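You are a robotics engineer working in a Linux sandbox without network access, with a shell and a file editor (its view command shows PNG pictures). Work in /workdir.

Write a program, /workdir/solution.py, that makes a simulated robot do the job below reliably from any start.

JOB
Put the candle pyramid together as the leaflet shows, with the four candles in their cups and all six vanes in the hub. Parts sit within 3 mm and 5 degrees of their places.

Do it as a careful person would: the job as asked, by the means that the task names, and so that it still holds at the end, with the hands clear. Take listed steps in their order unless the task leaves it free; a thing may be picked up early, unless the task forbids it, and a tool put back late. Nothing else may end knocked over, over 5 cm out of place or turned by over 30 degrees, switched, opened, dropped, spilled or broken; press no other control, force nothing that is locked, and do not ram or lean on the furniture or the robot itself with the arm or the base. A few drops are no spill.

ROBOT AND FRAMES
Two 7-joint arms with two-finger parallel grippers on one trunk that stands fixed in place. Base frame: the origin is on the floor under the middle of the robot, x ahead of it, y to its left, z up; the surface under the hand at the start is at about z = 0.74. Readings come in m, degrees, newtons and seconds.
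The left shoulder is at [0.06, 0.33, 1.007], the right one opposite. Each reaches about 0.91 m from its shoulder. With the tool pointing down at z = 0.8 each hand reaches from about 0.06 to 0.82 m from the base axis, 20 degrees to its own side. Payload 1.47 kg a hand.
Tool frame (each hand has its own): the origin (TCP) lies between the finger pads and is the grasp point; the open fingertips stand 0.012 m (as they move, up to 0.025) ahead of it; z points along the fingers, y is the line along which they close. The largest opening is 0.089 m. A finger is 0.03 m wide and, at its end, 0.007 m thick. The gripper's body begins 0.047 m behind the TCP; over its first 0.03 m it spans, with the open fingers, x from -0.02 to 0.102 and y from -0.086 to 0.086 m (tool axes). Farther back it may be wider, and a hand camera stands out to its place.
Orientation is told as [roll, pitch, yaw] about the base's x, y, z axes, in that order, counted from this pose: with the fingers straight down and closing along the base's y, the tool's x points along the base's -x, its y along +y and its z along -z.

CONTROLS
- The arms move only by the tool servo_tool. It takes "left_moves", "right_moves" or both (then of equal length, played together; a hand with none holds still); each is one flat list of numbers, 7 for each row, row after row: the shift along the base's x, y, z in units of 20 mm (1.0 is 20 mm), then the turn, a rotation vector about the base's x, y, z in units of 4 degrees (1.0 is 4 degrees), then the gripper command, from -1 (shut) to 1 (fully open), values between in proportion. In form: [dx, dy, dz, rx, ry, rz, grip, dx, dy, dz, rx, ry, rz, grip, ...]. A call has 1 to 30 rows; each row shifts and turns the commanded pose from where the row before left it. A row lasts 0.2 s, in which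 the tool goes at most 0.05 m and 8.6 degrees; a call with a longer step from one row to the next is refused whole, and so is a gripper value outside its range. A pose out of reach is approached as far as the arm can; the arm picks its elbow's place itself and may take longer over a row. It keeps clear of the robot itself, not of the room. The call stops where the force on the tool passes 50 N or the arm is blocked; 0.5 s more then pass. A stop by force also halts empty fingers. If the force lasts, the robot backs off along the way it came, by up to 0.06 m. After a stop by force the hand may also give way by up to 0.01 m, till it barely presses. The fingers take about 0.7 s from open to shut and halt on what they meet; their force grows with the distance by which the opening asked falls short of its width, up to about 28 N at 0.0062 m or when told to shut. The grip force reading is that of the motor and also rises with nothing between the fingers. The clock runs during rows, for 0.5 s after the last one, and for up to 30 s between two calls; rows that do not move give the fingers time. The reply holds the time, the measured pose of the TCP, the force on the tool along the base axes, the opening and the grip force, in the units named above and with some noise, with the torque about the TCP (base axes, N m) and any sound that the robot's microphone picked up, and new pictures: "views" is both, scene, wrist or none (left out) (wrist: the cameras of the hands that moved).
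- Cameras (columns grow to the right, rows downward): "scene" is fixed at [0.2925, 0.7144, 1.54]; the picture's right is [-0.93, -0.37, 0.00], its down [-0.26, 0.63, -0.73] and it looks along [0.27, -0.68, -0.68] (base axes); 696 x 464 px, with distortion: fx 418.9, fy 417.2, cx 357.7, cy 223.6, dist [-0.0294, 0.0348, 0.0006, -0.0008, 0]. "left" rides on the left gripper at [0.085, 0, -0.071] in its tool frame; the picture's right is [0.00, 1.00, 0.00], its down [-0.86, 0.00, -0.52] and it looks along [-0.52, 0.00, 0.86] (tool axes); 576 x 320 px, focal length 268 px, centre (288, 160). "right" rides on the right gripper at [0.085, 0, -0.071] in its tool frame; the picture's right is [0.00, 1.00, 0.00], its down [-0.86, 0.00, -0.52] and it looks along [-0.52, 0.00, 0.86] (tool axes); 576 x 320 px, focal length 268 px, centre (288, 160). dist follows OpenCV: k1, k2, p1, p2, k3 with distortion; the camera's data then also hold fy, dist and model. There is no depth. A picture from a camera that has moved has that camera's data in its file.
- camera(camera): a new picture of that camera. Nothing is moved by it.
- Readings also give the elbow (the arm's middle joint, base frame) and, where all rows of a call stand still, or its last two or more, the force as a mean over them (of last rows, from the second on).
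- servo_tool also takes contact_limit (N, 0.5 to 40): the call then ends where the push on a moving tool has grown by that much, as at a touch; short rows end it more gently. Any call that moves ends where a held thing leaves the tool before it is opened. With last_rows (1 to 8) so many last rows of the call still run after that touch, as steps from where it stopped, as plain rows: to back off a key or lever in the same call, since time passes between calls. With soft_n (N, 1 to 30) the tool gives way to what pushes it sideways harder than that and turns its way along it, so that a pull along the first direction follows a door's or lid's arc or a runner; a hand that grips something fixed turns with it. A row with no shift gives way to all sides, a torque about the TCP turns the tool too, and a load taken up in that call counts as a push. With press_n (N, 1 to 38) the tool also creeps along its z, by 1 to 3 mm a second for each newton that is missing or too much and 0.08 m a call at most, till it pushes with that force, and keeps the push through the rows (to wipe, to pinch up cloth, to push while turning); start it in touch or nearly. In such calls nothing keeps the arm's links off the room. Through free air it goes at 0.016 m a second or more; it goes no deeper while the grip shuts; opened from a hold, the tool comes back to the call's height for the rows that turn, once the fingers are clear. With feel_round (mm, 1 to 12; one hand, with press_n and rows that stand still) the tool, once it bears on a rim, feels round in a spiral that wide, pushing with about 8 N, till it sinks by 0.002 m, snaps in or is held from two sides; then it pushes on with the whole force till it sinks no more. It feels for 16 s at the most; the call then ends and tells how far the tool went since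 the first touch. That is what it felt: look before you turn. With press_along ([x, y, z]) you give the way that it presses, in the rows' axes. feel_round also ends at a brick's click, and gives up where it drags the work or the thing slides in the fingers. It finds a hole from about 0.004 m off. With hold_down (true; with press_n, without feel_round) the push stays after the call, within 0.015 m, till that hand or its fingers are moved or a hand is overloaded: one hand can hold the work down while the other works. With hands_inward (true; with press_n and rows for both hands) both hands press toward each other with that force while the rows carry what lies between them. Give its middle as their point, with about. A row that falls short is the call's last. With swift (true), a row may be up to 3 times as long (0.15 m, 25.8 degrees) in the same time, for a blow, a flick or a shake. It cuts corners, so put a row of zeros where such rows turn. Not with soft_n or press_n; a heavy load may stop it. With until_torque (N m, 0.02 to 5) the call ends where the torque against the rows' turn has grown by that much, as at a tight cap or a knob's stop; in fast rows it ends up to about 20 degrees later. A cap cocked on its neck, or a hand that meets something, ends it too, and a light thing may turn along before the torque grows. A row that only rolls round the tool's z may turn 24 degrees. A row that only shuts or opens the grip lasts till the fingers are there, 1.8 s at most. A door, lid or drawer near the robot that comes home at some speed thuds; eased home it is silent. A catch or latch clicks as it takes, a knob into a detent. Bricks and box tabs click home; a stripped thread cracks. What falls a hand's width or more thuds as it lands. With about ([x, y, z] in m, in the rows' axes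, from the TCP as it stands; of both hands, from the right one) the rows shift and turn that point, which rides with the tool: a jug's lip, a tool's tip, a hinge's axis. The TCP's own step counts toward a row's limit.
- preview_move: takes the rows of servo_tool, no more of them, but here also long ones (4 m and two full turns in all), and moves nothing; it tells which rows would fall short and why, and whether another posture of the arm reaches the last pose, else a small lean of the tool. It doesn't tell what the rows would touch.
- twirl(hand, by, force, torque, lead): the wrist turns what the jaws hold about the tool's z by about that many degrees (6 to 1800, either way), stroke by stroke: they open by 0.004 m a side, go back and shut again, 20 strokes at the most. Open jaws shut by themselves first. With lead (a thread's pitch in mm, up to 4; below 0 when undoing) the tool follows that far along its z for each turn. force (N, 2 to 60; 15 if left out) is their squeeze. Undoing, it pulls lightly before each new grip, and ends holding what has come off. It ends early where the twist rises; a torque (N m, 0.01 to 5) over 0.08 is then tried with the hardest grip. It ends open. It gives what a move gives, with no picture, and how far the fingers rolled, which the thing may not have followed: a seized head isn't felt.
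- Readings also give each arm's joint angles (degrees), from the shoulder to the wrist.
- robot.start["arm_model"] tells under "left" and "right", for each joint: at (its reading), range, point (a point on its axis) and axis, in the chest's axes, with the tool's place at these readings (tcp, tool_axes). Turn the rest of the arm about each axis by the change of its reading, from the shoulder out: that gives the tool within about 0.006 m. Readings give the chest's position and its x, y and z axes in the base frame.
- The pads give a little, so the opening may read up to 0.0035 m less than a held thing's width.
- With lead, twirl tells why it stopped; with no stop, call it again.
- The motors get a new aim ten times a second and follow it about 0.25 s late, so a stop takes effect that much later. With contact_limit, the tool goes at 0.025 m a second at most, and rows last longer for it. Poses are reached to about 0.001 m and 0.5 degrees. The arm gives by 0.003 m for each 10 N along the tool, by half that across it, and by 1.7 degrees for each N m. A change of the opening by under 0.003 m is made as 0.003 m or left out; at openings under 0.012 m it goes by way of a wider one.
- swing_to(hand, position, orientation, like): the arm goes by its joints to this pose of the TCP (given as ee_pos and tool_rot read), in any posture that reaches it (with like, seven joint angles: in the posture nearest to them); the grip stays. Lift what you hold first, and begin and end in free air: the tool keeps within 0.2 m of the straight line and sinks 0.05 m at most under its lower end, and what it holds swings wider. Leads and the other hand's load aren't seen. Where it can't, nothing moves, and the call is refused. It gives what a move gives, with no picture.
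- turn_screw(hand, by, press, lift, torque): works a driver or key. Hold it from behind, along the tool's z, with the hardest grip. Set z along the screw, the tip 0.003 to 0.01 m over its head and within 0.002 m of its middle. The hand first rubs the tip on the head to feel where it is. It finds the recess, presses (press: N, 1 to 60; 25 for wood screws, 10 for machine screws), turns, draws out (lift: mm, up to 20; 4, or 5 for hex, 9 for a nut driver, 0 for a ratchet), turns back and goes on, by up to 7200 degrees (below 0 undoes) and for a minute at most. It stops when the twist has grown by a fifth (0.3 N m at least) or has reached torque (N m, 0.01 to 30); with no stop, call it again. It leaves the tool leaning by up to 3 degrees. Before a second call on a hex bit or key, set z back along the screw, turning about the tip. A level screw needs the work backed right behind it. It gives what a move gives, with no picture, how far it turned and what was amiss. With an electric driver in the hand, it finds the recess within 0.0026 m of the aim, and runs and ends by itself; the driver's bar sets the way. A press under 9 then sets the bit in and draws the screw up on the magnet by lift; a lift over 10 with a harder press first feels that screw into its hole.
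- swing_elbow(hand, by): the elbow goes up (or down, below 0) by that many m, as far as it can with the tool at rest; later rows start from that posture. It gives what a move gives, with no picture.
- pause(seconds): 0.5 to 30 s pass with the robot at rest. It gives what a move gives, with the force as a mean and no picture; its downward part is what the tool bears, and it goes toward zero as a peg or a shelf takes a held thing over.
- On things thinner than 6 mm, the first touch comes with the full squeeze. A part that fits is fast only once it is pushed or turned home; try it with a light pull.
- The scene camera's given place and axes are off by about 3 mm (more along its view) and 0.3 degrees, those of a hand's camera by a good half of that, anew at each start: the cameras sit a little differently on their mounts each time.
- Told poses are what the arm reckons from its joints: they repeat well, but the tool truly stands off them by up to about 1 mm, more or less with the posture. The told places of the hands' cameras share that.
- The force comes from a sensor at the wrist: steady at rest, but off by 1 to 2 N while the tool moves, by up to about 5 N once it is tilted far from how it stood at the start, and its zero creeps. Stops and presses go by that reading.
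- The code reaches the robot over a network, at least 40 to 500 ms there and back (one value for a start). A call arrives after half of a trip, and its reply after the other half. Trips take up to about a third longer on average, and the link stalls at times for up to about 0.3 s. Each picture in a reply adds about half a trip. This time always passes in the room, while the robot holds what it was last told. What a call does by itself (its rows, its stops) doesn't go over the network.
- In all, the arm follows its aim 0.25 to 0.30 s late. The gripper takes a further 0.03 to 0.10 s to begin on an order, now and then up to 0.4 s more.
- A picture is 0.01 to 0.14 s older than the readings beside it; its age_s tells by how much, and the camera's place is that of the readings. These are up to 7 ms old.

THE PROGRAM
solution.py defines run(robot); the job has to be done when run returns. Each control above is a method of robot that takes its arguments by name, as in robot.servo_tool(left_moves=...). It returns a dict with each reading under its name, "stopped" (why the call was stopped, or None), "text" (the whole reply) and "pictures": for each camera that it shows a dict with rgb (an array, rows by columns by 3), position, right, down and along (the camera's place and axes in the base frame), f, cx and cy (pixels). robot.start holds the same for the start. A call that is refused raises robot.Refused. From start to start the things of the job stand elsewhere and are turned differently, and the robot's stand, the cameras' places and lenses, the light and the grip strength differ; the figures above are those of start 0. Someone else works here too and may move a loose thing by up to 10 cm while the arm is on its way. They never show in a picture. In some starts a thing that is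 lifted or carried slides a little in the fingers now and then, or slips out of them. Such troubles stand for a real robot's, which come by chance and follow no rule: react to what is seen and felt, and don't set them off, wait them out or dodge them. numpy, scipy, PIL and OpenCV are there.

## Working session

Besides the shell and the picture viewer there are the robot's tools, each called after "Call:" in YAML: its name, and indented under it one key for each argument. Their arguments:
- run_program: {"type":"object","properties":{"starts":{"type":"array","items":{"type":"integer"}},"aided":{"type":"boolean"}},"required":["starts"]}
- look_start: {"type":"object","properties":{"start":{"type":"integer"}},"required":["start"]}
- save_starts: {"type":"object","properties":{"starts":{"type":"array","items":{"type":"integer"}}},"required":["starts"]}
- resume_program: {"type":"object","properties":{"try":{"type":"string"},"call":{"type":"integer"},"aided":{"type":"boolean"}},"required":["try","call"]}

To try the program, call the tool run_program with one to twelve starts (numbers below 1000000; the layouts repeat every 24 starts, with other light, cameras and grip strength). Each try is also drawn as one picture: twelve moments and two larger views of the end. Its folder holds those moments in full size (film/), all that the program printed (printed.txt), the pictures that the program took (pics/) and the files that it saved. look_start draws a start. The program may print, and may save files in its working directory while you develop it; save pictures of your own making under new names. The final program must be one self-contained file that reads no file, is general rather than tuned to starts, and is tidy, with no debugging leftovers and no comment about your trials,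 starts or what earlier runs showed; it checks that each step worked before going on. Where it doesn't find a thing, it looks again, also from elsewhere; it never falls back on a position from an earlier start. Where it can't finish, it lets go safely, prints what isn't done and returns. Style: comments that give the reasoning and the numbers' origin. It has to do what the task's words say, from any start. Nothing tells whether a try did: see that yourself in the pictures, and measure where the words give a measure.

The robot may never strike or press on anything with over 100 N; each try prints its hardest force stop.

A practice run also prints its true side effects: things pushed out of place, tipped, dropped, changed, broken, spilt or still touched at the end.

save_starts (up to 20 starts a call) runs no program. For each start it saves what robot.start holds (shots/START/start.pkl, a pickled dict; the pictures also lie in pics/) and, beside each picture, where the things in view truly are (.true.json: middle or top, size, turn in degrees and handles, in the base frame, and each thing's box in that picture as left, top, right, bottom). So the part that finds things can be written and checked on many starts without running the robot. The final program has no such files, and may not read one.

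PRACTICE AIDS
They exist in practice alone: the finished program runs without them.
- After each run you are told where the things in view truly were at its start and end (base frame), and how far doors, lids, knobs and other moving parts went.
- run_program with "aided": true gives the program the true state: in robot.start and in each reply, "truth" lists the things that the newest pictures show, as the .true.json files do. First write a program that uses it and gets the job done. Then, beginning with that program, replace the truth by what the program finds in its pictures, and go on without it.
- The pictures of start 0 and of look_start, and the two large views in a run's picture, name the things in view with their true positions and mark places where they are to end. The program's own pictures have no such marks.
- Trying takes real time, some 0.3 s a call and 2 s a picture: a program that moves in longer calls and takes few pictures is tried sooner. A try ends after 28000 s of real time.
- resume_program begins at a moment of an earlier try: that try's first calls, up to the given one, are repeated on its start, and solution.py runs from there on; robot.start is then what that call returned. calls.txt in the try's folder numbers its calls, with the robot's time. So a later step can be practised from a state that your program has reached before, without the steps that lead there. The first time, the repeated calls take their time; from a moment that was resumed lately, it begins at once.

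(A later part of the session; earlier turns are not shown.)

```bash
cd /workdir && cat src/a_geometry.py src/b_parts.py
```

```text
import contextlib
import functools
import itertools
from dataclasses import dataclass, replace
from typing import Callable, Sequence

import cv2
import numpy as np
from scipy import ndimage
from scipy.spatial import ConvexHull, KDTree
from scipy.spatial.distance import cdist
from scipy.spatial.transform import Rotation, Slerp

MM = 0.001
UP = np.array([0.0, 0.0, 1.0])
TABLE = 0.74  # height of the work mat, from the task


# ---------------------------------------------------------------------------
# Poses are 4 x 4 matrices in metres; angles are in degrees unless said otherwise.
# ---------------------------------------------------------------------------

def frame(position=(0, 0, 0), axes=None):
    pose = np.eye(4)
    pose[:3, 3] = position
    if axes is not None:
        pose[:3, :3] = axes
    return pose


def shift(x=0.0, y=0.0, z=0.0):
    return frame((x, y, z))


def turn(axis, degrees):
    i, j = {"x": (1, 2), "y": (2, 0), "z": (0, 1)}[axis]
    pose = np.eye(4)
    pose[i, i] = pose[j, j] = np.cos(np.radians(degrees))
    pose[j, i] = np.sin(np.radians(degrees))
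    pose[i, j] = -pose[j, i]
    return pose


def inverse(pose):
    return np.linalg.inv(pose)  # a mere transpose would let rounding errors grow with each correction


def carry(pose, points):
    """Points given in the frame `pose`, expressed in its parent frame."""
    return np.asarray(points) @ pose[:3, :3].T + pose[:3, 3]


def nudge(step):
    """The small motion for a six-vector: a shift and a rotation vector in radians."""
    return frame(step[:3], cv2.Rodrigues(np.array(step[3:], float))[0])


def as_step(pose):
    return np.r_[pose[:3, 3], Rotation.from_matrix(pose[:3, :3]).as_rotvec()]


def unit(vectors):
    return vectors / np.maximum(np.linalg.norm(vectors, axis=-1, keepdims=True), 1e-12)


def angle_between(a, b):
    return np.degrees(np.arccos(np.clip(np.sum(unit(a) * unit(b), axis=-1), -1, 1)))


def heading(pose):
    return np.degrees(np.arctan2(pose[1, 0], pose[0, 0]))


def tilt(pose):
    return angle_between(pose[:3, 2], UP)


def gap(a, b):
    return np.linalg.norm(a[:3, 3] - b[:3, 3])


def aligning(a, b):
    """The shortest turn that takes direction a to direction b."""
    axis = unit(np.cross(a, b))
    return frame(axes=Rotation.from_rotvec(axis * np.radians(angle_between(a, b))).as_matrix())


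def spread(shifts, turns):
    """Standard deviations of a pose in its own axes, from millimetres and degrees."""
    return np.r_[np.broadcast_to(shifts, 3) * MM, np.radians(np.broadcast_to(turns, 3))] + 1e-7


# ---------------------------------------------------------------------------
# Shapes: convex solids for sight lines and clearances, edges for fitting to pictures.
# ---------------------------------------------------------------------------

BEVELS = unit(np.array([d for d in itertools.product((-1, 0, 1), repeat=3) if any(d)], float))


class Solid:
    """A convex body. The largest height over its planes is close to the distance from it."""

    def __init__(self, corners, colour):
        self.colour = colour
        hull = ConvexHull(corners)
        self.corners = corners[hull.vertices]
        self.facets, self.facet_normals = corners[hull.simplices], hull.equations[:, :3]
        # Bevel planes keep that height near the true distance beside edges and corners.
        normals = np.vstack([hull.equations[:, :3], BEVELS])
        self.normals = normals[np.unique(normals.round(3) + 0.0, axis=0, return_index=True)[1]]
        self.offsets = (self.corners @ self.normals.T).max(axis=0)
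        self.low, self.high = corners.min(axis=0), corners.max(axis=0)

    def distance(self, points):
        return (points @ self.normals.T - self.offsets).max(axis=1)

    def blocks(self, points, eye):
        """Which sight lines from the points to the eye pass through the body."""
        inside_by = 0.12 * MM  # an edge on the surface must not be hidden by its own body
        start = points @ self.normals.T - self.offsets + inside_by
        slope = (eye @ self.normals.T - self.offsets + inside_by) - start
        crossing = -start / np.where(np.abs(slope) < 1e-12, 1e-12, slope)
        enters = np.where(slope < -1e-12, crossing, 0.0).max(axis=1)
        leaves = np.where(slope < -1e-12, 1.0, crossing).min(axis=1)
        return enters < leaves


class Shape:
    """A rigid thing, built up from measures in millimetres."""

    def __init__(self, colour=None, pitch=2.0):
        self.colour = colour  # of the solids that are added next
        self.pitch = pitch  # spacing of the sample points along the edges
        self.solids = []
        self.points, self.tangents = np.zeros((0, 3)), np.zeros((0, 3))
        self.walls = np.zeros((0, 5))  # samples of turned surfaces: x, y, z, radius, slope

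    def paint(self, colour):
        self.colour = colour
        return self

    def solid(self, corners):
        self.solids.append(Solid(np.array(corners, float) * MM, self.colour))
        return self

    def line(self, corners, closed=False):
        corners = np.array(corners, float)
        for a, b in zip(corners, np.roll(corners, -1, axis=0)[:None if closed else -1]):
            count = max(1, round(np.linalg.norm(b - a) / self.pitch - 0.26))
            along = (np.arange(count)[:, None] + 1) / (count + 1)
            self.points = np.vstack([self.points, (a + along * (b - a)) * MM])
            self.tangents = np.vstack([self.tangents, np.tile(unit(b - a), (count, 1))])
        return self

    def ring(self, radius, z, at=(0, 0)):
        count = int(np.clip(2 * np.pi * radius / self.pitch, 16, 90))
        c, s = (wave(np.arange(count) * 2 * np.pi / count) for wave in (np.cos, np.sin))
        points = np.c_[at[0] + radius * c, at[1] + radius * s, np.full(count, z)]
        self.points = np.vstack([self.points, points * MM])
        self.tangents = np.vstack([self.tangents, np.c_[-s, c, np.zeros(count)]])
        return self

    def box(self, xs, ys, zs, edges=True):
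        self.solid(list(itertools.product(xs, ys, zs)))
        if edges:
            plan = [(xs[0], ys[0]), (xs[1], ys[0]), (xs[1], ys[1]), (xs[0], ys[1])]
            for z in zs:
                self.line([(x, y, z) for x, y in plan], closed=True)
            for x, y in plan:
                self.line([(x, y, z) for z in zs])
        return self

    def turned(self, profile, at=(0, 0), edges=True):
        """A convex body of revolution; the profile lists (radius, z) from the bottom up."""
        angles = np.radians(np.arange(0, 360, 15 if max(profile)[0] > 20 else 30))
        self.solid([(at[0] + r * np.cos(a), at[1] + r * np.sin(a), z)
                    for r, z in profile for a in angles])
        for (r0, z0), (r1, z1) in zip(profile, profile[1:] if edges else []):
            count = max(1, round((z1 - z0) / self.pitch - 0.26))
            along = (np.arange(count) + 1) / (count + 1)
            wall = np.c_[np.tile(at, (count, 1)), z0 + along * (z1 - z0), r0 + along * (r1 - r0)]
            self.walls = np.vstack([self.walls, np.c_[wall * MM, np.full(count, (r1 - r0) / (z1 - z0))]])
        return self

    def corners(self):
        return np.vstack([solid.corners for solid in self.solids])

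    def middle(self):
        return (self.corners.min(axis=0) + self.corners.max(axis=0)) / 2

    def surface(self):
        """Points strewn over the solids' faces, and the outward normal at each."""
        facets = np.vstack([solid.facets for solid in self.solids])
        areas = np.linalg.norm(np.cross(facets[:, 1] - facets[:, 0], facets[:, 2] - facets[:, 0]), axis=1)
        random = np.random.default_rng(0)
        chosen = random.choice(len(facets), 3000, p=areas ** 0.7 / np.sum(areas ** 0.7))
        points = np.einsum("nk,nkd->nd", random.dirichlet([1, 1, 1], len(chosen)), facets[chosen])
        return points, np.vstack([solid.facet_normals for solid in self.solids])[chosen]

    def contour(self, eye):
        """Edge points and their directions, with the outlines of turned surfaces as seen from the eye."""
        x, y, z, radius, slope = self.walls.T
        cosine = (radius + slope * (eye[2] - z)) / np.maximum(np.hypot(eye[0] - x, eye[1] - y), 1e-9)
        has_outline = np.abs(cosine) < 1
        points, tangents = [self.points], [self.tangents]
        for side in (-1, 1):
            angle = np.arctan2(eye[1] - y, eye[0] - x) + side * np.arccos(np.clip(cosine, -1, 1))
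            c, s = np.cos(angle), np.sin(angle)
            points.append(np.c_[x + radius * c, y + radius * s, z][has_outline])
            tangents.append(unit(np.c_[slope * c, slope * s, np.ones(len(c))])[has_outline])
        return np.vstack(points), np.vstack(tangents)

    def hides(self, points, eye):
        hidden = np.zeros(len(points), bool)
        sight = unit(points - eye)
        for solid in self.solids:
            middle = (solid.low + solid.high) / 2 - eye
            off_line = middle @ middle - (sight @ middle) ** 2
            near = ~hidden & (off_line < np.sum((solid.high - solid.low) ** 2) / 4)
            if near.any():
                hidden[near] = solid.blocks(points[near], eye)
        return hidden

    def distance(self, points, within):
        """Distance of each point from the shape, exact only up to `within` (one value per point)."""
        result = np.full(len(points), np.inf)
        corners = self.corners
        beyond = np.maximum(corners.min(axis=0) - points, points - corners.max(axis=0)).max(axis=1)
        close = np.flatnonzero(beyond < within)
        points, within = points[close], within[close]
        for solid in self.solids if len(close) else []:
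            near = np.maximum(solid.low - points, points - solid.high).max(axis=1) < within
            if near.any():
                result[close[near]] = np.minimum(result[close[near]], solid.distance(points[near]))
        return result


# ---------------------------------------------------------------------------
# The kit. All measures (mm) were taken from close-up pictures of the parts.
# Each part's frame has z up along its axis and its origin at its foot.
# ---------------------------------------------------------------------------

SOCKETS = [(-78, 0), (78, 0)]
CUPS = [(-51.1, -65.35), (-51.1, 65.35), (51.1, -65.35), (51.1, 65.35)]
BASE_TOP, SOCKET_TOP, CUP_TOP, BEARING_TOP = 24, 41.3, 38, 47
SHAFT_LENGTH, DISC_BOTTOM, DISC_TOP, COLLAR_TOP = 217, 26, 32, 54
PILLAR_LENGTH, PILLAR_TENON = 159, 16
HUB_TOP, HUB_BORE, SLOT_RADIUS = 21.7, 38, 31.2
VANE_TENON = 15
BLADE = shift(z=12 * MM) @ turn("x", 28.3)  # the blade's plane in the vane's frame
HOLDER_TOP, LEAFLET_DEPTH = 20, 192


def base_shape():
    shape = Shape("dark").turned([(105, 0), (105, 17), (101, BASE_TOP)], edges=False)
    shape.ring(101, BASE_TOP).ring(105, 17)
    for at in SOCKETS:
        shape.turned([(12.75, BASE_TOP), (12.75, SOCKET_TOP)], at)
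        shape.ring(12.75, SOCKET_TOP, at).ring(5.2, SOCKET_TOP, at).ring(12.75, BASE_TOP, at)
    shape.paint("light").turned([(7.8, BASE_TOP), (7.8, BEARING_TOP)]).ring(7.8, BEARING_TOP).ring(4.5, BEARING_TOP)
    for at in CUPS:
        shape.turned([(9.3, BASE_TOP), (9.3, CUP_TOP)], at)
        shape.ring(9.3, CUP_TOP, at).ring(8.2, CUP_TOP, at).ring(15.65, 24.8, at)
    return shape


def turntable_shape():
    shape = Shape("white").turned([(52, DISC_BOTTOM), (52, DISC_TOP)]).ring(52, DISC_BOTTOM).ring(52, DISC_TOP)
    shape.paint(None).turned([(1.5, 0), (3, 2), (3, DISC_BOTTOM)])
    shape.turned([(9, DISC_TOP), (9, COLLAR_TOP)]).ring(9, DISC_TOP).ring(9, COLLAR_TOP)
    shape.turned([(3, COLLAR_TOP), (3, SHAFT_LENGTH - 2), (1.5, SHAFT_LENGTH)])
    return shape.ring(1.5, SHAFT_LENGTH)


def tree_shape():
    shape = Shape("fir", 1.5).ring(3.7, 75)
    for profile in ([(24, 0), (24, 9.5), (16.5, 19.8)], [(20, 19.8), (20, 29), (13.5, 38.7)],
                    [(16, 38.7), (16, 47), (11, 56.6)], [(12, 56.6), (12, 65.5), (6.3, 75)]):
        shape.turned(profile).ring(*profile[0])
    return shape


def pillar_shape():
    shape = Shape("light", 1.5).turned([(7, 41), (7.8, 62), (7.8, 97), (7, 118)])
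    for end in (lambda z: z, lambda z: PILLAR_LENGTH - z):
        for profile in ([(2.8, 0), (4.9, 4), (4.9, PILLAR_TENON)], [(9, PILLAR_TENON), (9, 31), (7, 34)],
                        [(7, 34), (9, 37.5), (7, 41)]):
            shape.turned(sorted(((r, end(z)) for r, z in profile), key=lambda point: point[1]))
        shape.ring(2.8, end(0)).ring(9, end(PILLAR_TENON)).ring(4.9, end(PILLAR_TENON)).ring(9, end(37.5))
    return shape


def bar_shape():
    shape = Shape("dark").box((-94, 94), (-11.8, 11.8), (0, 14))
    for z in (0, 14):
        shape.ring(3.3, z).ring(5.3, z, SOCKETS[0]).ring(5.3, z, SOCKETS[1])
    return shape


def candle_shape():
    shape = Shape("red", 1.2).turned([(5, 0), (7, 2), (7, 63), (2, 70)]).ring(7, 2)
    return shape.paint(None).turned([(0.6, 70), (0.6, 75)], edges=False)


def hub_shape():
    shape = Shape("red", 1.5).turned([(46, 0), (46, HUB_TOP)]).ring(46, 0).ring(46, HUB_TOP)
    shape.paint("light").turned([(8, HUB_TOP), (9.8, 33), (9.8, 42), (5.2, 50)]).ring(8, HUB_TOP).ring(5.2, 50)
    slot = [(SLOT_RADIUS + x, y, HUB_TOP) for x, y in ((-6.1, -4.1), (6.1, -4.1), (6.1, 4.1), (-6.1, 4.1))]
    for angle in range(0, 360, 60):
        shape.line(carry(turn("z", angle), slot), closed=True)
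    return shape


def vane_shape():
    """The origin is where the tenon leaves the block; x runs out along the blade."""
    half = [(20.2, 9.2), (94.2, 23.3), (100, 19.7), (104, 4.3)]
    outline = half + [(x, -y) for x, y in reversed(half)]
    faces = [carry(BLADE, np.array([(x, y, z) for x, y in outline]) * MM) / MM for z in (-1, 1)]
    shape = Shape("light", 1.5).solid(np.vstack(faces)).line(faces[0], closed=True).line(faces[1], closed=True)
    shape.box((-7.9, 8.9), (-6, 6), (0, 18)).box((8.9, 30.3), (-2.6, 2.6), (10, 16))
    shape.box((-6, 6), (-4, 4), (2 - VANE_TENON, 0))
    return shape.paint(None).box((-4.5, 4.5), (-2.5, 2.5), (-VANE_TENON, 2 - VANE_TENON), edges=False)


def holder_shape(length, width, height=HOLDER_TOP):
    """One of the wooden blocks that the parts come in."""
    return Shape("light", 3).box((-length / 2, length / 2), (-width / 2, width / 2), (0, height))


def leaflet_shape():
    """An A3 sheet that leans back on its stand; the origin is the middle of its lower edge."""
    face = carry(turn("y", 29), [(0, -212, 0), (0, 212, 0), (0, 212, 308), (0, -212, 308)])
    return Shape().solid(np.vstack([face, face[:2] + (LEAFLET_DEPTH, 0, 0)]))


SHAPES = {"base": base_shape(), "turntable": turntable_shape(), "tree": tree_shape(),
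          "pillar": pillar_shape(), "bar": bar_shape(), "candle": candle_shape(), "hub": hub_shape(),
          "vane": vane_shape(), "leaflet": leaflet_shape(),
          "rack": holder_shape(48, 320).box((24, 40), (-160, 160), (0, 10)),
          "rest": holder_shape(110, 110, 28), "pillar block": holder_shape(100, 70),
          "candle block": holder_shape(86, 86),
          # The space that the finished pyramid will take up.
          "pyramid": Shape().box((-94, 94), (-75, 75), (0, 182), False).turned([(138, 220), (138, 275)], edges=False)}


@dataclass(eq=False)
class Part:
    kind: str
    pose: np.ndarray
    seat: "Seat" = None  # where in the pyramid it has been put

    @property
    def shape(self):
        return SHAPES[self.kind]

    @property
    def middle(self):
        return carry(self.pose, self.shape.middle)


def over_mat(part):
    """The height of a part's lowest point."""
    return carry(part.pose, part.shape.corners)[:, 2].min() - TABLE


@dataclass(eq=False)
class Seat:
    """A place for a part: its pose there in the carrier's frame, and how far it slides in."""
    carrier: Part
    local: np.ndarray
    depth: float

    @property
    def pose(self):
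        return self.carrier.pose @ self.local


# ---------------------------------------------------------------------------
# The gripper, as measured in pictures from the other hand (tool axes, mm).
# ---------------------------------------------------------------------------

FULL_OPENING = 0.0888
HAND_BODY = Shape().box((-27, 27), (-52, 52), (-130, -47), False).box((62, 112), (-24, 24), (-106, -58), False)
HAND_BODY.turned([(42, -290), (42, -130)], edges=False)
CAMERA = shift(0.085, 0, -0.071) @ turn("y", -31) @ turn("z", 90)  # from the task


def fingertip(opening):
    """How far the tips stand ahead of the TCP: the fingers swing on links 60 mm long."""
    return 0.025 - 0.06 + np.sqrt(0.06 ** 2 - ((opening - 0.014) / 2) ** 2)


@functools.lru_cache(maxsize=None)
def finger_shadow(opening):
    """What the fingers and their links hide from the hand's own camera."""
    shape, half, tip = Shape(), opening / MM / 2 + 0.3, fingertip(opening) / MM
    for side in (-1, 1):
        shape.box((-16, 16.5), (side * half, side * (half + 8)), (tip - 47, tip + 1), False)
        shape.box((-9, 9), (side * half, side * (half + 14.5)), (tip - 47, tip - 10), False)
        shape.box((-18, 19), (side * (half + 3), side * (half + 45)), (tip - 90, tip - 33), False)
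    return shape


def finger_outline(opening):
    """The edges of the wide-open fingers that stand against the background."""
    shape, half, tip = Shape(pitch=1.0), opening / MM / 2, fingertip(opening) / MM
    for side in (-1, 1):
        shape.line([(15, side * (half + 7.57), tip - z) for z in (3, 13)])
        shape.line([(14, side * (half + y), tip - 0.4) for y in (3, 6.5)])
        shape.line([(x, side * (half + 0.42), tip - 0.7) for x in (-11, 11)])
        shape.line([(-15.4, side * (half + 0.42), tip - z) for z in (4, 26)])
    return shape


@functools.lru_cache(maxsize=None)
def hand_spheres(opening):
    """Spheres that fill the hand: rows of x, y, z, radius and the room to be kept round them."""
    half, tip = opening / MM / 2, fingertip(opening) / MM
    rows = []

    def add(xs, ys, zs, radius, room):
        rows.extend((x, y, z, radius, room) for x, y, z in itertools.product(xs, ys, zs))

    def both(y):
        return -y, y

    add((-11.5, -4, 4, 11.5), both(half + 3.5), [tip - z for z in (3.5, 11, 20, 31, 42)], 3.5, 1)
    add((-4, 4), both(half + 9), (tip - 17, tip - 27), 4.5, 1)
    add((-7, 7), both(half + 12), [tip - 42], 10, 3)
    add([0], both(half + 27), [tip - 58], 11, 4)
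    add([0], both(half + 38), [tip - 73], 11, 4)
    add((-11, 11), (-38, -13, 13, 38), [-59], 12, 4)
    add([0], (-24, 0, 24), (-76, -100), 27, 4)
    add([0], (-15, 15), [-128], 35, 5)
    add([0], [0], (-160, -195, -230), 40, 8)
    add([-45], (-8, 8), (-93, -111), 15, 6)  # the box on its back
    add([88], [0], [-82], 24, 6)  # the camera and its strut
    add([62], [0], [-105], 10, 6)
    add([45], [0], [-118], 10, 6)
    return np.array(rows) * MM
```

```bash
cd /workdir && cat src/c_vision.py
```

```text
# ---------------------------------------------------------------------------
# Pictures, and fitting a shape's edges to them.
# ---------------------------------------------------------------------------

class View:
    """A hand camera's picture, with where the camera, its own fingers and the other hand stood."""

    def __init__(self, picture, mount, tool, opening, other_hand=()):
        axes = np.column_stack([picture["right"], picture["down"], picture["along"]])
        self.told = frame(picture["position"], Rotation.from_matrix(axes).as_matrix())
        self.pose = self.told @ mount
        self.tool, self.opening = tool, opening
        self.hands = [(finger_shadow(round(opening, 3)), tool), *other_hand]
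        self.focal = picture["f"]
        self.centre = np.array([picture["cx"], picture["cy"]]) - 0.5  # as an array index
        self.rgb = np.asarray(picture["rgb"], np.float32)
        self.size = np.array(self.rgb.shape[1::-1])

    @property
    def eye(self):
        return self.pose[:3, 3]

    def project(self, points):
        local = (points - self.eye) @ self.pose[:3, :3]
        return self.centre + self.focal * local[..., :2] / np.maximum(local[..., 2:], 1e-3)

    def covers(self, pixels, border=2):
        return np.all((pixels >= border) & (pixels <= self.size - 1 - border), axis=-1)

    def onto(self, pixels, height):
        """Where the sight lines of these pixels meet the level plane at this height."""
        flat = (np.asarray(pixels, float) - self.centre) / self.focal
        sight = np.concatenate([flat, np.ones_like(flat[..., :1])], axis=-1) @ self.pose[:3, :3].T
        return self.eye + sight * (height - self.eye[2]) / np.minimum(sight[..., 2:], -1e-3)

    def sees(self, points, blockers, fingers=True):
        """Which points lie in the picture with no (shape, pose) and no hand in front of them."""
        seen = self.covers(self.project(points))
        for shape, pose in self.hands[0 if fingers else 1:] + list(blockers):
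            back = inverse(pose)
            seen[seen] = ~shape.hides(carry(back, points[seen]), carry(back, self.eye))
        return seen

    def edges_of(self, shape, pose, blockers, fingers=True):
        """The shape's visible edge points and directions, in its own frame."""
        points, tangents = shape.contour(carry(inverse(pose), self.eye))
        seen = self.sees(carry(pose, points), [(shape, pose), *blockers], fingers)
        return points[seen], tangents[seen]

    def steps_across(self, pixels, normals, reach):
        """Colour steps along each normal: their offsets in pixels and how likely each is an edge."""
        offsets = np.arange(-reach - 2, reach + 2.1, 0.5)
        along = normals[:, ::-1] * (1, -1)
        profile = 0
        for aside in (-1, 0, 1):  # averaging along the edge calms the grain
            at = ((pixels + aside * along)[:, None] + offsets[:, None] * normals[:, None]).astype(np.float32)
            profile = profile + cv2.remap(self.rgb, at[..., 0], at[..., 1], cv2.INTER_CUBIC,
                                          borderMode=cv2.BORDER_REPLICATE) / 3
        slope = np.linalg.norm(ndimage.gaussian_filter1d(profile, 1.2, axis=1, order=1, mode="nearest"), axis=2) * 2
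        before, here, after = slope[:, :-2], slope[:, 1:-1], slope[:, 2:]
        peak = (here > before) & (here >= after)
        places = offsets[1:-1] + 0.25 * (before - after) / np.minimum(before - 2 * here + after, -1e-9) * peak
        # Grain stays under about 6 grey levels a pixel. Sharpening puts weaker
        # echoes up to 2.5 pixels beside a true edge.
        strongest = ndimage.maximum_filter1d(slope, 11, axis=1)[:, 1:-1]
        return places, peak * here ** 2 / (here ** 2 + 6.0 ** 2) * here / (strongest + 1e-9)


@dataclass
class Sighting:
    """A shape in a picture; `place` gives its pose for a vector of unknowns."""
    view: View
    shape: Shape
    place: Callable
    blockers: Sequence = ()
    fingers: bool = True  # whether the camera's own fingers can hide it


@dataclass
class Fit:
    unknowns: np.ndarray
    shown: np.ndarray  # for each visible model edge point, how clearly its picture shows it (0 to 1)
    owners: np.ndarray  # and the sighting that it belongs to
    doubt: np.ndarray  # covariance of the unknowns
    pose: np.ndarray = None

    @property
    def support(self):
        return self.shown.sum() / max(len(self.shown), 1)


def fit_edges(sightings, sigma, reach=5, start=None):
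    """Find the unknowns, each about 0 +- sigma, that lay the shapes' edges on the pictures' edges.

    `reach` is how many pixels away an edge is looked for. Each model point is
    drawn to the nearby colour steps, within a width that shrinks.
    """
    size = len(sigma)
    fit = Fit(np.zeros(size) if start is None else start, np.zeros(0), np.zeros(0, int), np.diag(sigma ** 2))
    for first, last in [(reach / 2, 2.0)] * (reach > 8) + [(min(reach, 8) / 2, 1.0), (1.2, 0.6), (0.7, 0.45)]:
        rows, places, weights, owners = [], [], [], []
        for index, item in enumerate(sightings):
            view, pose = item.view, item.place(fit.unknowns)
            points, tangents = view.edges_of(item.shape, pose, item.blockers, item.fingers)
            if len(points):
                pixels = view.project(carry(pose, points))
                normals = unit(view.project(carry(pose, points + tangents * 1e-4)) - pixels)[:, ::-1] * (1, -1)
                moved = [view.project(carry(item.place(fit.unknowns + step), points)) for step in np.diag(sigma) * 1e-3]
                rows.append(np.einsum("knd,nd->nk", np.array(moved) - pixels, normals) * 1e3)
                offsets, strengths = view.steps_across(pixels, normals, np.ceil(2 * first))
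                places.append(offsets)
                weights.append(strengths)
                owners += [index] * len(points)
        if not rows:
            break
        rows, places, weights, step = np.vstack(rows), np.vstack(places), np.vstack(weights), np.zeros(size)
        for width in np.geomspace(max(first, last), last, 10):
            pull = weights * np.exp(-0.5 * ((places - (rows @ step)[:, None]) / width) ** 2)
            total = pull.sum(axis=1)
            target = (pull * places).sum(axis=1) / (total + 1e-9)
            # Neighbouring points share their errors, so each counts as a one-pixel measure.
            weighted = rows.T * total / (total + 0.15) / max(width, 1.0) ** 2
            doubt = np.linalg.inv(weighted @ rows + np.eye(size))
            step = doubt @ (weighted @ target - fit.unknowns / sigma)
        close = np.abs(places - (rows @ step)[:, None]) < 0.8
        fit = Fit(fit.unknowns + step * sigma, (weights * close).max(axis=1), np.array(owners),
                  doubt * np.outer(sigma, sigma))
    return fit


def fit_pose(shape, prior, views, sigma, about=None, blockers=(), reach=5, start=None):
    """Fit one shape, which is within `sigma` of `prior` as a motion of the frame `about`."""
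    about = prior if about is None else about
    within = inverse(about) @ prior

    def place(step):
        return about @ nudge(step) @ within

    fit = fit_edges([Sighting(view, shape, place, blockers) for view in views], sigma, reach, start)
    fit.pose = place(fit.unknowns)
    return fit


def fit_mount(views, base=None):
    """Where one hand's camera truly sits: from its own fingers and, for the
    turn, from the base lying level on the table. Corrects the views."""
    def seen_as(view, pose, unknowns):
        return view.pose @ inverse(view.pose @ nudge(unknowns[:6])) @ pose

    outline = finger_outline(views[0].opening)
    sightings = [Sighting(view, outline, lambda u, view=view: seen_as(view, view.tool @ nudge(u[6:12]), u), fingers=False)
                 for view in views]
    # The mount is off by up to 5 mm and half a degree; the fingers repeat to 0.3 mm.
    sigma = np.r_[spread(2.5, 0.3), spread(0.3, 0.1)]
    if base:
        sightings += [Sighting(view, base.shape, lambda u, view=view: seen_as(view, base.pose @ nudge(u[12:]), u))
                      for view in views]
        sigma = np.r_[sigma, spread((3, 3, 0.1), (0.02, 0.02, 2))]
    fit = fit_edges(sightings, sigma, reach=8 if base else 18)
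    for view in views:
        view.pose = view.pose @ nudge(fit.unknowns[:6])
    return inverse(views[0].told) @ views[0].pose, fit
```

```bash
cd /workdir && cat src/d_search.py
```

```text
# ---------------------------------------------------------------------------
# Finding things. Every picture votes on which colour each small cell of space
# has; a part's colours are slid through those votes, and its edges then fitted.
# ---------------------------------------------------------------------------

COLOURS = ["unseen", "other", "mat", "fir", "red", "white", "dark", "light"]  # brass counts as light wood


def lying(roll, pitch, height):
    return shift(z=height * MM) @ turn("y", pitch) @ turn("x", roll)


# How a loose thing lies firmly on the mat (on a face of its convex hull that has its
# centre of mass above it), and how it may also stand, in a holder or just balanced.
FLAT = lying(0, 0, 0)
DROOP = lying(0, 3.4, 0.5)  # a vane's blade pulls it over as far as its slot lets it
RACKED = shift(z=HOLDER_TOP * MM) @ DROOP
FIRM = {"turntable": [lying(0, 27.5, 0.6), lying(0, 105.3, 58.5)],
        "tree": [FLAT, lying(0, 102, 25.5)],
        "pillar": [lying(0, 90, 9)],
        "candle": [FLAT, lying(0, 90, 7)],
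        "bar": [FLAT, lying(90, 0, 11.8)],
        "vane": [lying(-80, -6, 6.7), lying(90, -8, 7.1), lying(-32, 13, 14.7), lying(152, 4, 19.3)]}
STANDING = {"turntable": [lying(0, 0, 6), FLAT], "pillar": [FLAT], "candle": [lying(0, 0, 6)],
            "vane": [lying(0, 3.4, 16)]}
RESTS = {kind: STANDING.get(kind, []) + FIRM.get(kind, [FLAT]) for kind in SHAPES}
# Pillars and vanes have the colour of their holders, so their seats are checked one by one.
SEATS = {"pillar block": ("pillar", [shift(x * MM, 0, 6 * MM) for x in (-25, 25)]),
         "rack": ("vane", [shift(-6 * MM, y * MM) @ RACKED for y in range(-130, 131, 52)])}
ROUND = ("turntable", "tree", "pillar", "candle")  # these look the same when turned about their axis


def silhouette(view, shape, pose, border):
    """The pixels that a shape covers, and a border round them."""
    mask = np.zeros(view.rgb.shape[:2], np.uint8)
    for solid in shape.solids:
        corners = carry(pose, solid.corners)
        corners = corners[(corners - view.eye) @ view.pose[:3, 2] > 0.01]
        if len(corners) > 2:
            cv2.fillConvexPoly(mask, cv2.convexHull(view.project(corners).round().astype(np.int32)), 1)
    return cv2.dilate(mask, cv2.getStructuringElement(cv2.MORPH_ELLIPSE, (2 * border + 1,) * 2)) > 0


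@functools.lru_cache(maxsize=40)
def colour_labels(view):
    """Each pixel's index in COLOURS. Taken as log ratios to the mat's green, the colours
    hardly change with light and camera; the limits lie midway between the measured ones."""
    logs = np.log(cv2.GaussianBlur(view.rgb, (0, 0), 0.7) + 6)
    tones = np.stack([logs[..., 0] - logs[..., 1], logs[..., 2] - logs[..., 1], logs[..., 1]])
    greenish = (tones[0] < -0.12) & (tones[0] > -0.5) & (tones[1] < 0.12) & (tones[2] > 3.8)
    mat = np.median(tones[:, greenish], axis=1) if greenish.mean() > 0.02 else np.array([-0.21, -0.16, 4.76])
    red, blue, bright = tones - mat[:, None, None]
    tests = {"unseen": np.any([silhouette(view, shape, pose, 4) for shape, pose in view.hands], axis=0),
             "fir": red < -0.2, "mat": (red < 0.12) & (bright > -1), "red": (red > 0.75) & (blue > -0.5),
             "dark": (red > 0.3) & (blue - 0.25 * bright > -0.13), "other": bright < -1,
             "white": (red < 0.31) & (blue > -0.03), "light": red > 0.15}
    return np.select(list(tests.values()), [COLOURS.index(name) for name in tests], 1).astype(np.uint8)


def fill(views, part, blockers=()):
    """How much of a part has its colour in the pictures; two thirds if none of it can be seen."""
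    points, colours, weights = pattern(part.kind, 0)
    points = carry(part.pose, points[weights > 0])
    wanted = np.array([COLOURS.index(colour) for colour in colours[weights > 0]])
    right = seen = 0
    for view in views:
        visible = view.sees(points, blockers)
        found = colour_labels(view)[tuple(view.project(points[visible]).round().astype(int).T[::-1])]
        right, seen = right + np.sum(found == wanted[visible]), seen + np.count_nonzero(found)
    return (right + 2) / (seen + 3)


class Votes:
    """What the pictures say about the cells over a stretch of the table."""

    def __init__(self, views, low, high, pitch):
        self.views, self.pitch, self.origin = views, pitch, np.array([*low, TABLE])
        ranges = [np.arange(a, b, pitch, dtype=np.float32) for a, b in zip(self.origin, (*high, TABLE + 0.155))]
        self.cells = np.stack(np.meshgrid(*ranges, indexing="ij"), axis=-1)
        self.pixels = [view.project(self.cells.reshape(len(self.cells), -1, 3)).round().clip(-1, 999).astype(np.int16)
                       for view in views]
        self.labels = [colour_labels(view) for view in views]
        self.claimed = [np.zeros(labels.shape, bool) for labels in self.labels]
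        self.seen = self.gather([labels > 0 for labels in self.labels])

    def gather(self, images):
        total = sum(cv2.remap(image.astype(np.float32), pixels, None, cv2.INTER_NEAREST)
                    for image, pixels in zip(images, self.pixels))
        return total.reshape(self.cells.shape[:3])

    def share(self, colour):
        """1 where all pictures agree on the colour. Another colour may be something in front,
        but bare mat behind a cell shows that it is empty. The right colour says little where
        a known thing already accounts for it."""
        worth = np.array([{colour: 1.0, "unseen": 0.0}.get(name, -1.5 if name == "mat" else -0.5) for name in COLOURS])
        votes = self.gather([np.where(claimed, np.minimum(worth[labels], 0.35), worth[labels])
                             for labels, claimed in zip(self.labels, self.claimed)])
        return np.clip(votes / np.maximum(self.seen, 1.5), 0, 1)

    def claim(self, part):
        own = [COLOURS.index(solid.colour) for solid in part.shape.solids if solid.colour]
        for view, labels, claimed in zip(self.views, self.labels, self.claimed):
            border = int(view.focal * 0.003 / np.linalg.norm(part.middle - view.eye)) + 1
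            covered = silhouette(view, part.shape, part.pose, border)
            claimed |= covered & (np.isin(labels, own) if own else labels != COLOURS.index("light"))

    def nearest_views(self, point):
        views = sorted(self.views, key=lambda view: np.linalg.norm(view.eye - point))
        return [view for view in views if view.sees(point[None], [])[0]][:4]

    def largest(self, mask):
        """The x and y of the cells in the largest patch of a map."""
        patches, _ = ndimage.label(mask)
        return self.cells[:, :, 0, :2][patches == np.argmax(np.bincount(patches.ravel(), minlength=2)[1:]) + 1]

    def mat_corners(self):
        on_mat = self.largest(self.share("mat")[:, :, 0] > 0.6)
        return on_mat.min(axis=0), on_mat.max(axis=0)

    def leaflet(self):
        """It is the largest white patch on the mat, once its printed pictures are closed over."""
        white = ndimage.binary_closing(self.share("white")[:, :, 0] > 0.38, iterations=3)
        patch = self.largest(ndimage.binary_opening(white, np.ones((9, 9))))
        if len(patch) * self.pitch ** 2 < 0.04:
            return None
        middle, _, angle = cv2.minAreaRect(patch / MM)
        facing = turn("z", (angle + 45) % 90 - 45)
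        return Part("leaflet", shift(*np.array(middle) * MM, TABLE) @ facing @ shift(x=-LEAFLET_DEPTH / 2 * MM))

    def seated(self, holder, known):
        """The parts that stand in a holder's seats."""
        kind, seats = SEATS[holder.kind]
        away = holder.pose @ turn("z", 0 if holder.pose[0, 0] > 0 else 180)  # the blades point away from the robot
        found = []
        for pose in (away @ seat for seat in seats):
            if any(part.kind == kind and gap(part.pose, pose) < 0.01 for part in known):
                continue
            fit = fit_pose(SHAPES[kind], pose, self.nearest_views(pose[:3, 3]), spread((1.5, 1.5, 0.5), 1.5), reach=3,
                           blockers=[(part.shape, part.pose) for part in known])
            dbg("      seat", kind, "%.2f %.2f" % (fit.support, fill(self.views, Part(kind, fit.pose))), fmt(inverse(pose) @ fit.pose))  #D
            if fit.support > 0.4 and fill(self.views, Part(kind, fit.pose)) > 0.9:
                found.append(Part(kind, fit.pose))
        return found

    def claim_beyond(self, low, high):
        """The tables next to the mat have their own colours and clutter."""
        for view, claimed in zip(self.views, self.claimed):
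            ground = view.onto(np.indices(claimed.shape)[::-1].transpose(1, 2, 0), TABLE)[..., :2]
            claimed |= np.any((ground < low + 0.005) | (ground > high - 0.005), axis=-1)


@functools.lru_cache(maxsize=None)
def pattern(kind, rest_index):
    """Points that have a colour (weight above 0) or, just beside the thing, don't have it."""
    shape, rest, random = SHAPES[kind], RESTS[kind][rest_index], np.random.default_rng(0)
    points, colours, body = [], [], []
    for solid in shape.solids:
        inside = random.uniform(solid.low, solid.high, (30000, 3))
        inside = inside[solid.distance(inside) < 0]
        inside = inside[carry(rest, inside)[:, 2] < 0.15]
        if solid.colour:
            chosen = list(inside[:24 if points else 72])  # the first solid is the main one
            points, colours = points + chosen, colours + [solid.colour] * len(chosen)
            body.append(carry(rest, inside[:4000]))
    body = np.vstack(body)
    angles = random.uniform(0, 2 * np.pi, (8, len(body)))
    beside = (body + 0.008 * np.stack([np.cos(angles), np.sin(angles), 0 * angles], axis=-1)).reshape(-1, 3)
    beside = beside[KDTree(body[:, :2]).query(beside[:, :2])[0] > 0.006]
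    beside = carry(inverse(rest), random.permutation(beside)[:96])
    weights = np.r_[np.full(len(points), 1 / len(points)), np.full(len(beside), -1 / len(beside))]
    return np.vstack([points, beside]), np.array(colours + colours[:1] * len(beside)), weights


def freedom(kind):
    """How far a loose thing may be from a guess, as a motion about its middle in the base's
    axes. Vanes may lean on other things and the turntable tips; the rest lie level."""
    return {"vane": spread(3, 6), "turntable": spread((4, 4, 2), 3)}.get(kind, spread((4, 4, 0.2), (0.05, 0.05, 4)))


class Search:
    """The hunt for one kind of thing in a set of votes."""

    def __init__(self, votes, kind):
        self.votes, self.kind, self.shape = votes, kind, SHAPES[kind]
        self.shares = {colour: votes.share(colour) for colour in {solid.colour for solid in self.shape.solids} - {None}}

    def scores(self, index, poses):
        """The match in colour, up to 1, of each pose."""
        points, colours, weights = pattern(self.kind, index)
        cells = (np.array([carry(pose, points) for pose in poses]) - self.votes.origin) / self.votes.pitch
        cells[..., 2] = np.maximum(cells[..., 2], 0)
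        return sum(ndimage.map_coordinates(self.shares[colour], cells[:, colours == colour].transpose(2, 0, 1), order=1)
                   @ weights[colours == colour] for colour in set(colours))

    def slide(self):
        """Guesses (score, way of lying, pose), the best first: a few places for each heading."""
        found, pitch, size = [], self.votes.pitch, self.votes.seen.shape
        for index, rest in enumerate(RESTS[self.kind]):
            points, colours, weights = pattern(self.kind, index)
            anchor = carry(rest, points[:72].mean(axis=0))
            layer = self.shares[colours[0]][:, :, round(anchor[2] / pitch)]
            spots = np.argwhere(ndimage.maximum_filter(layer, 3) > 0.55)
            spots = spots[::1 + len(spots) // 4000]
            flat = np.ravel_multi_index((*spots.T, 0), size)
            upright_round = self.kind in (*ROUND, "hub") and tilt(rest) < 1
            for angle in range(0, 60 if upright_round else 360, 6) if len(spots) else []:
                pose = turn("z", angle) @ frame(-anchor * (1, 1, 0)) @ rest
                offsets = np.round(carry(pose, points) / pitch).astype(int) @ (size[1] * size[2], size[2], 1)
                scores = sum(self.shares[colour].take(flat[:, None] + offsets[colours == colour], mode="clip")
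                             @ weights[colours == colour] for colour in set(colours))
                for _ in range(3):
                    spot = spots[scores.argmax()]
                    found.append((scores.max(), index, frame(self.votes.cells[(*spot, 0)]) @ pose))
                    scores[np.linalg.norm(spots - spot, axis=1) * pitch < 0.03] = 0
        return sorted(found, key=lambda guess: -guess[0])

    def climb(self, index, pose):
        """Improve a guess by trying small changes to it."""
        random = np.random.default_rng(0)
        for size in np.geomspace(1, 0.15, 12):
            middle = frame(carry(pose, self.shape.middle))
            steps = random.normal(size=(50, 6)) * freedom(self.kind) * size * (np.arange(50) > 0)[:, None]
            poses = [middle @ nudge(step) @ inverse(middle) @ pose for step in steps]
            pose = poses[self.scores(index, poses).argmax()]
        return pose

    def best(self, known, tries=12):
        """The best match that isn't one of the known things, and how good it is (up to 2)."""
        blockers = [(part.shape, part.pose) for part in known]
        taken = [part.middle for part in known if part.kind == self.kind]
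        results, tried = [(None, 0.0)], []
        for score, index, pose in self.slide():
            if len(tried) == tries or score < 0.15 or score + 1.1 < max(quality for _, quality in results):
                break
            middle = carry(pose, self.shape.middle)
            alike = [other for other in tried if other[0] == index and np.linalg.norm(other[1] - middle) < 0.02]
            if any(np.linalg.norm(other - middle) < 0.012 for other in taken) or len(alike) >= self.headings(index) \
                    or any(angle_between(other[2], pose[:3, 0]) < 10 for other in alike):
                continue
            tried.append((index, middle, pose[:3, 0]))
            pose = self.climb(index, pose)
            fit = fit_pose(self.shape, pose, self.votes.nearest_views(middle), freedom(self.kind), frame(middle),
                           blockers, reach=4)
            if len(fit.shown) > 30 and all(np.linalg.norm(other - carry(fit.pose, self.shape.middle)) > 0.012 for other in taken):
                results.append((Part(self.kind, fit.pose), self.scores(index, [fit.pose])[0] + fit.support))
                dbg("      try", self.kind, index, "%.2f %.2f %.2f" % (score, results[-1][1] - fit.support, fit.support), middle.round(3), round(heading(fit.pose)), round(tilt(fit.pose)))  #D
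        return max(results, key=lambda result: result[1])

    def headings(self, index):
        """How many headings are worth a try at one place: colours don't show the hub's slots."""
        upright = tilt(RESTS[self.kind][index]) < 1
        return 4 if self.kind == "hub" else 1 if upright and self.kind in ROUND else 2


KIT = {"base": 1, "hub": 1, "turntable": 1, "tree": 1, "bar": 1, "candle": 4, "vane": 6, "pillar": 2}
HOLDERS = {"rack": 1, "pillar block": 1, "candle block": 1, "rest": 1}


def take_stock(votes, known):
    """Add what the votes show to the known things. Light wood comes last: first the
    holders with what stands in them, so that only loose pieces are left over."""
    for part in known:
        votes.claim(part)
    # True things score 1.1 to 1.8, chance likenesses under 1, and less in the rare colours.
    # One block is much like another, so the clear matches among them are settled first.
    for kinds, least in ((list(KIT)[:-2], 0.9), (HOLDERS, 1.25), (HOLDERS, 1.05), (list(KIT)[-2:], 1.0)):
        for kind in kinds:
            while sum(part.kind == kind for part in known) < KIT.get(kind, 1):
                part, quality = Search(votes, kind).best(known)
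                dbg("   found", kind, "%.2f" % quality, part and part.middle.round(3))  #D
                if quality < least:
                    break
                for found in [part] + (votes.seated(part, known + [part]) if kind in SEATS else []):
                    votes.claim(found)
                    known.append(found)
```

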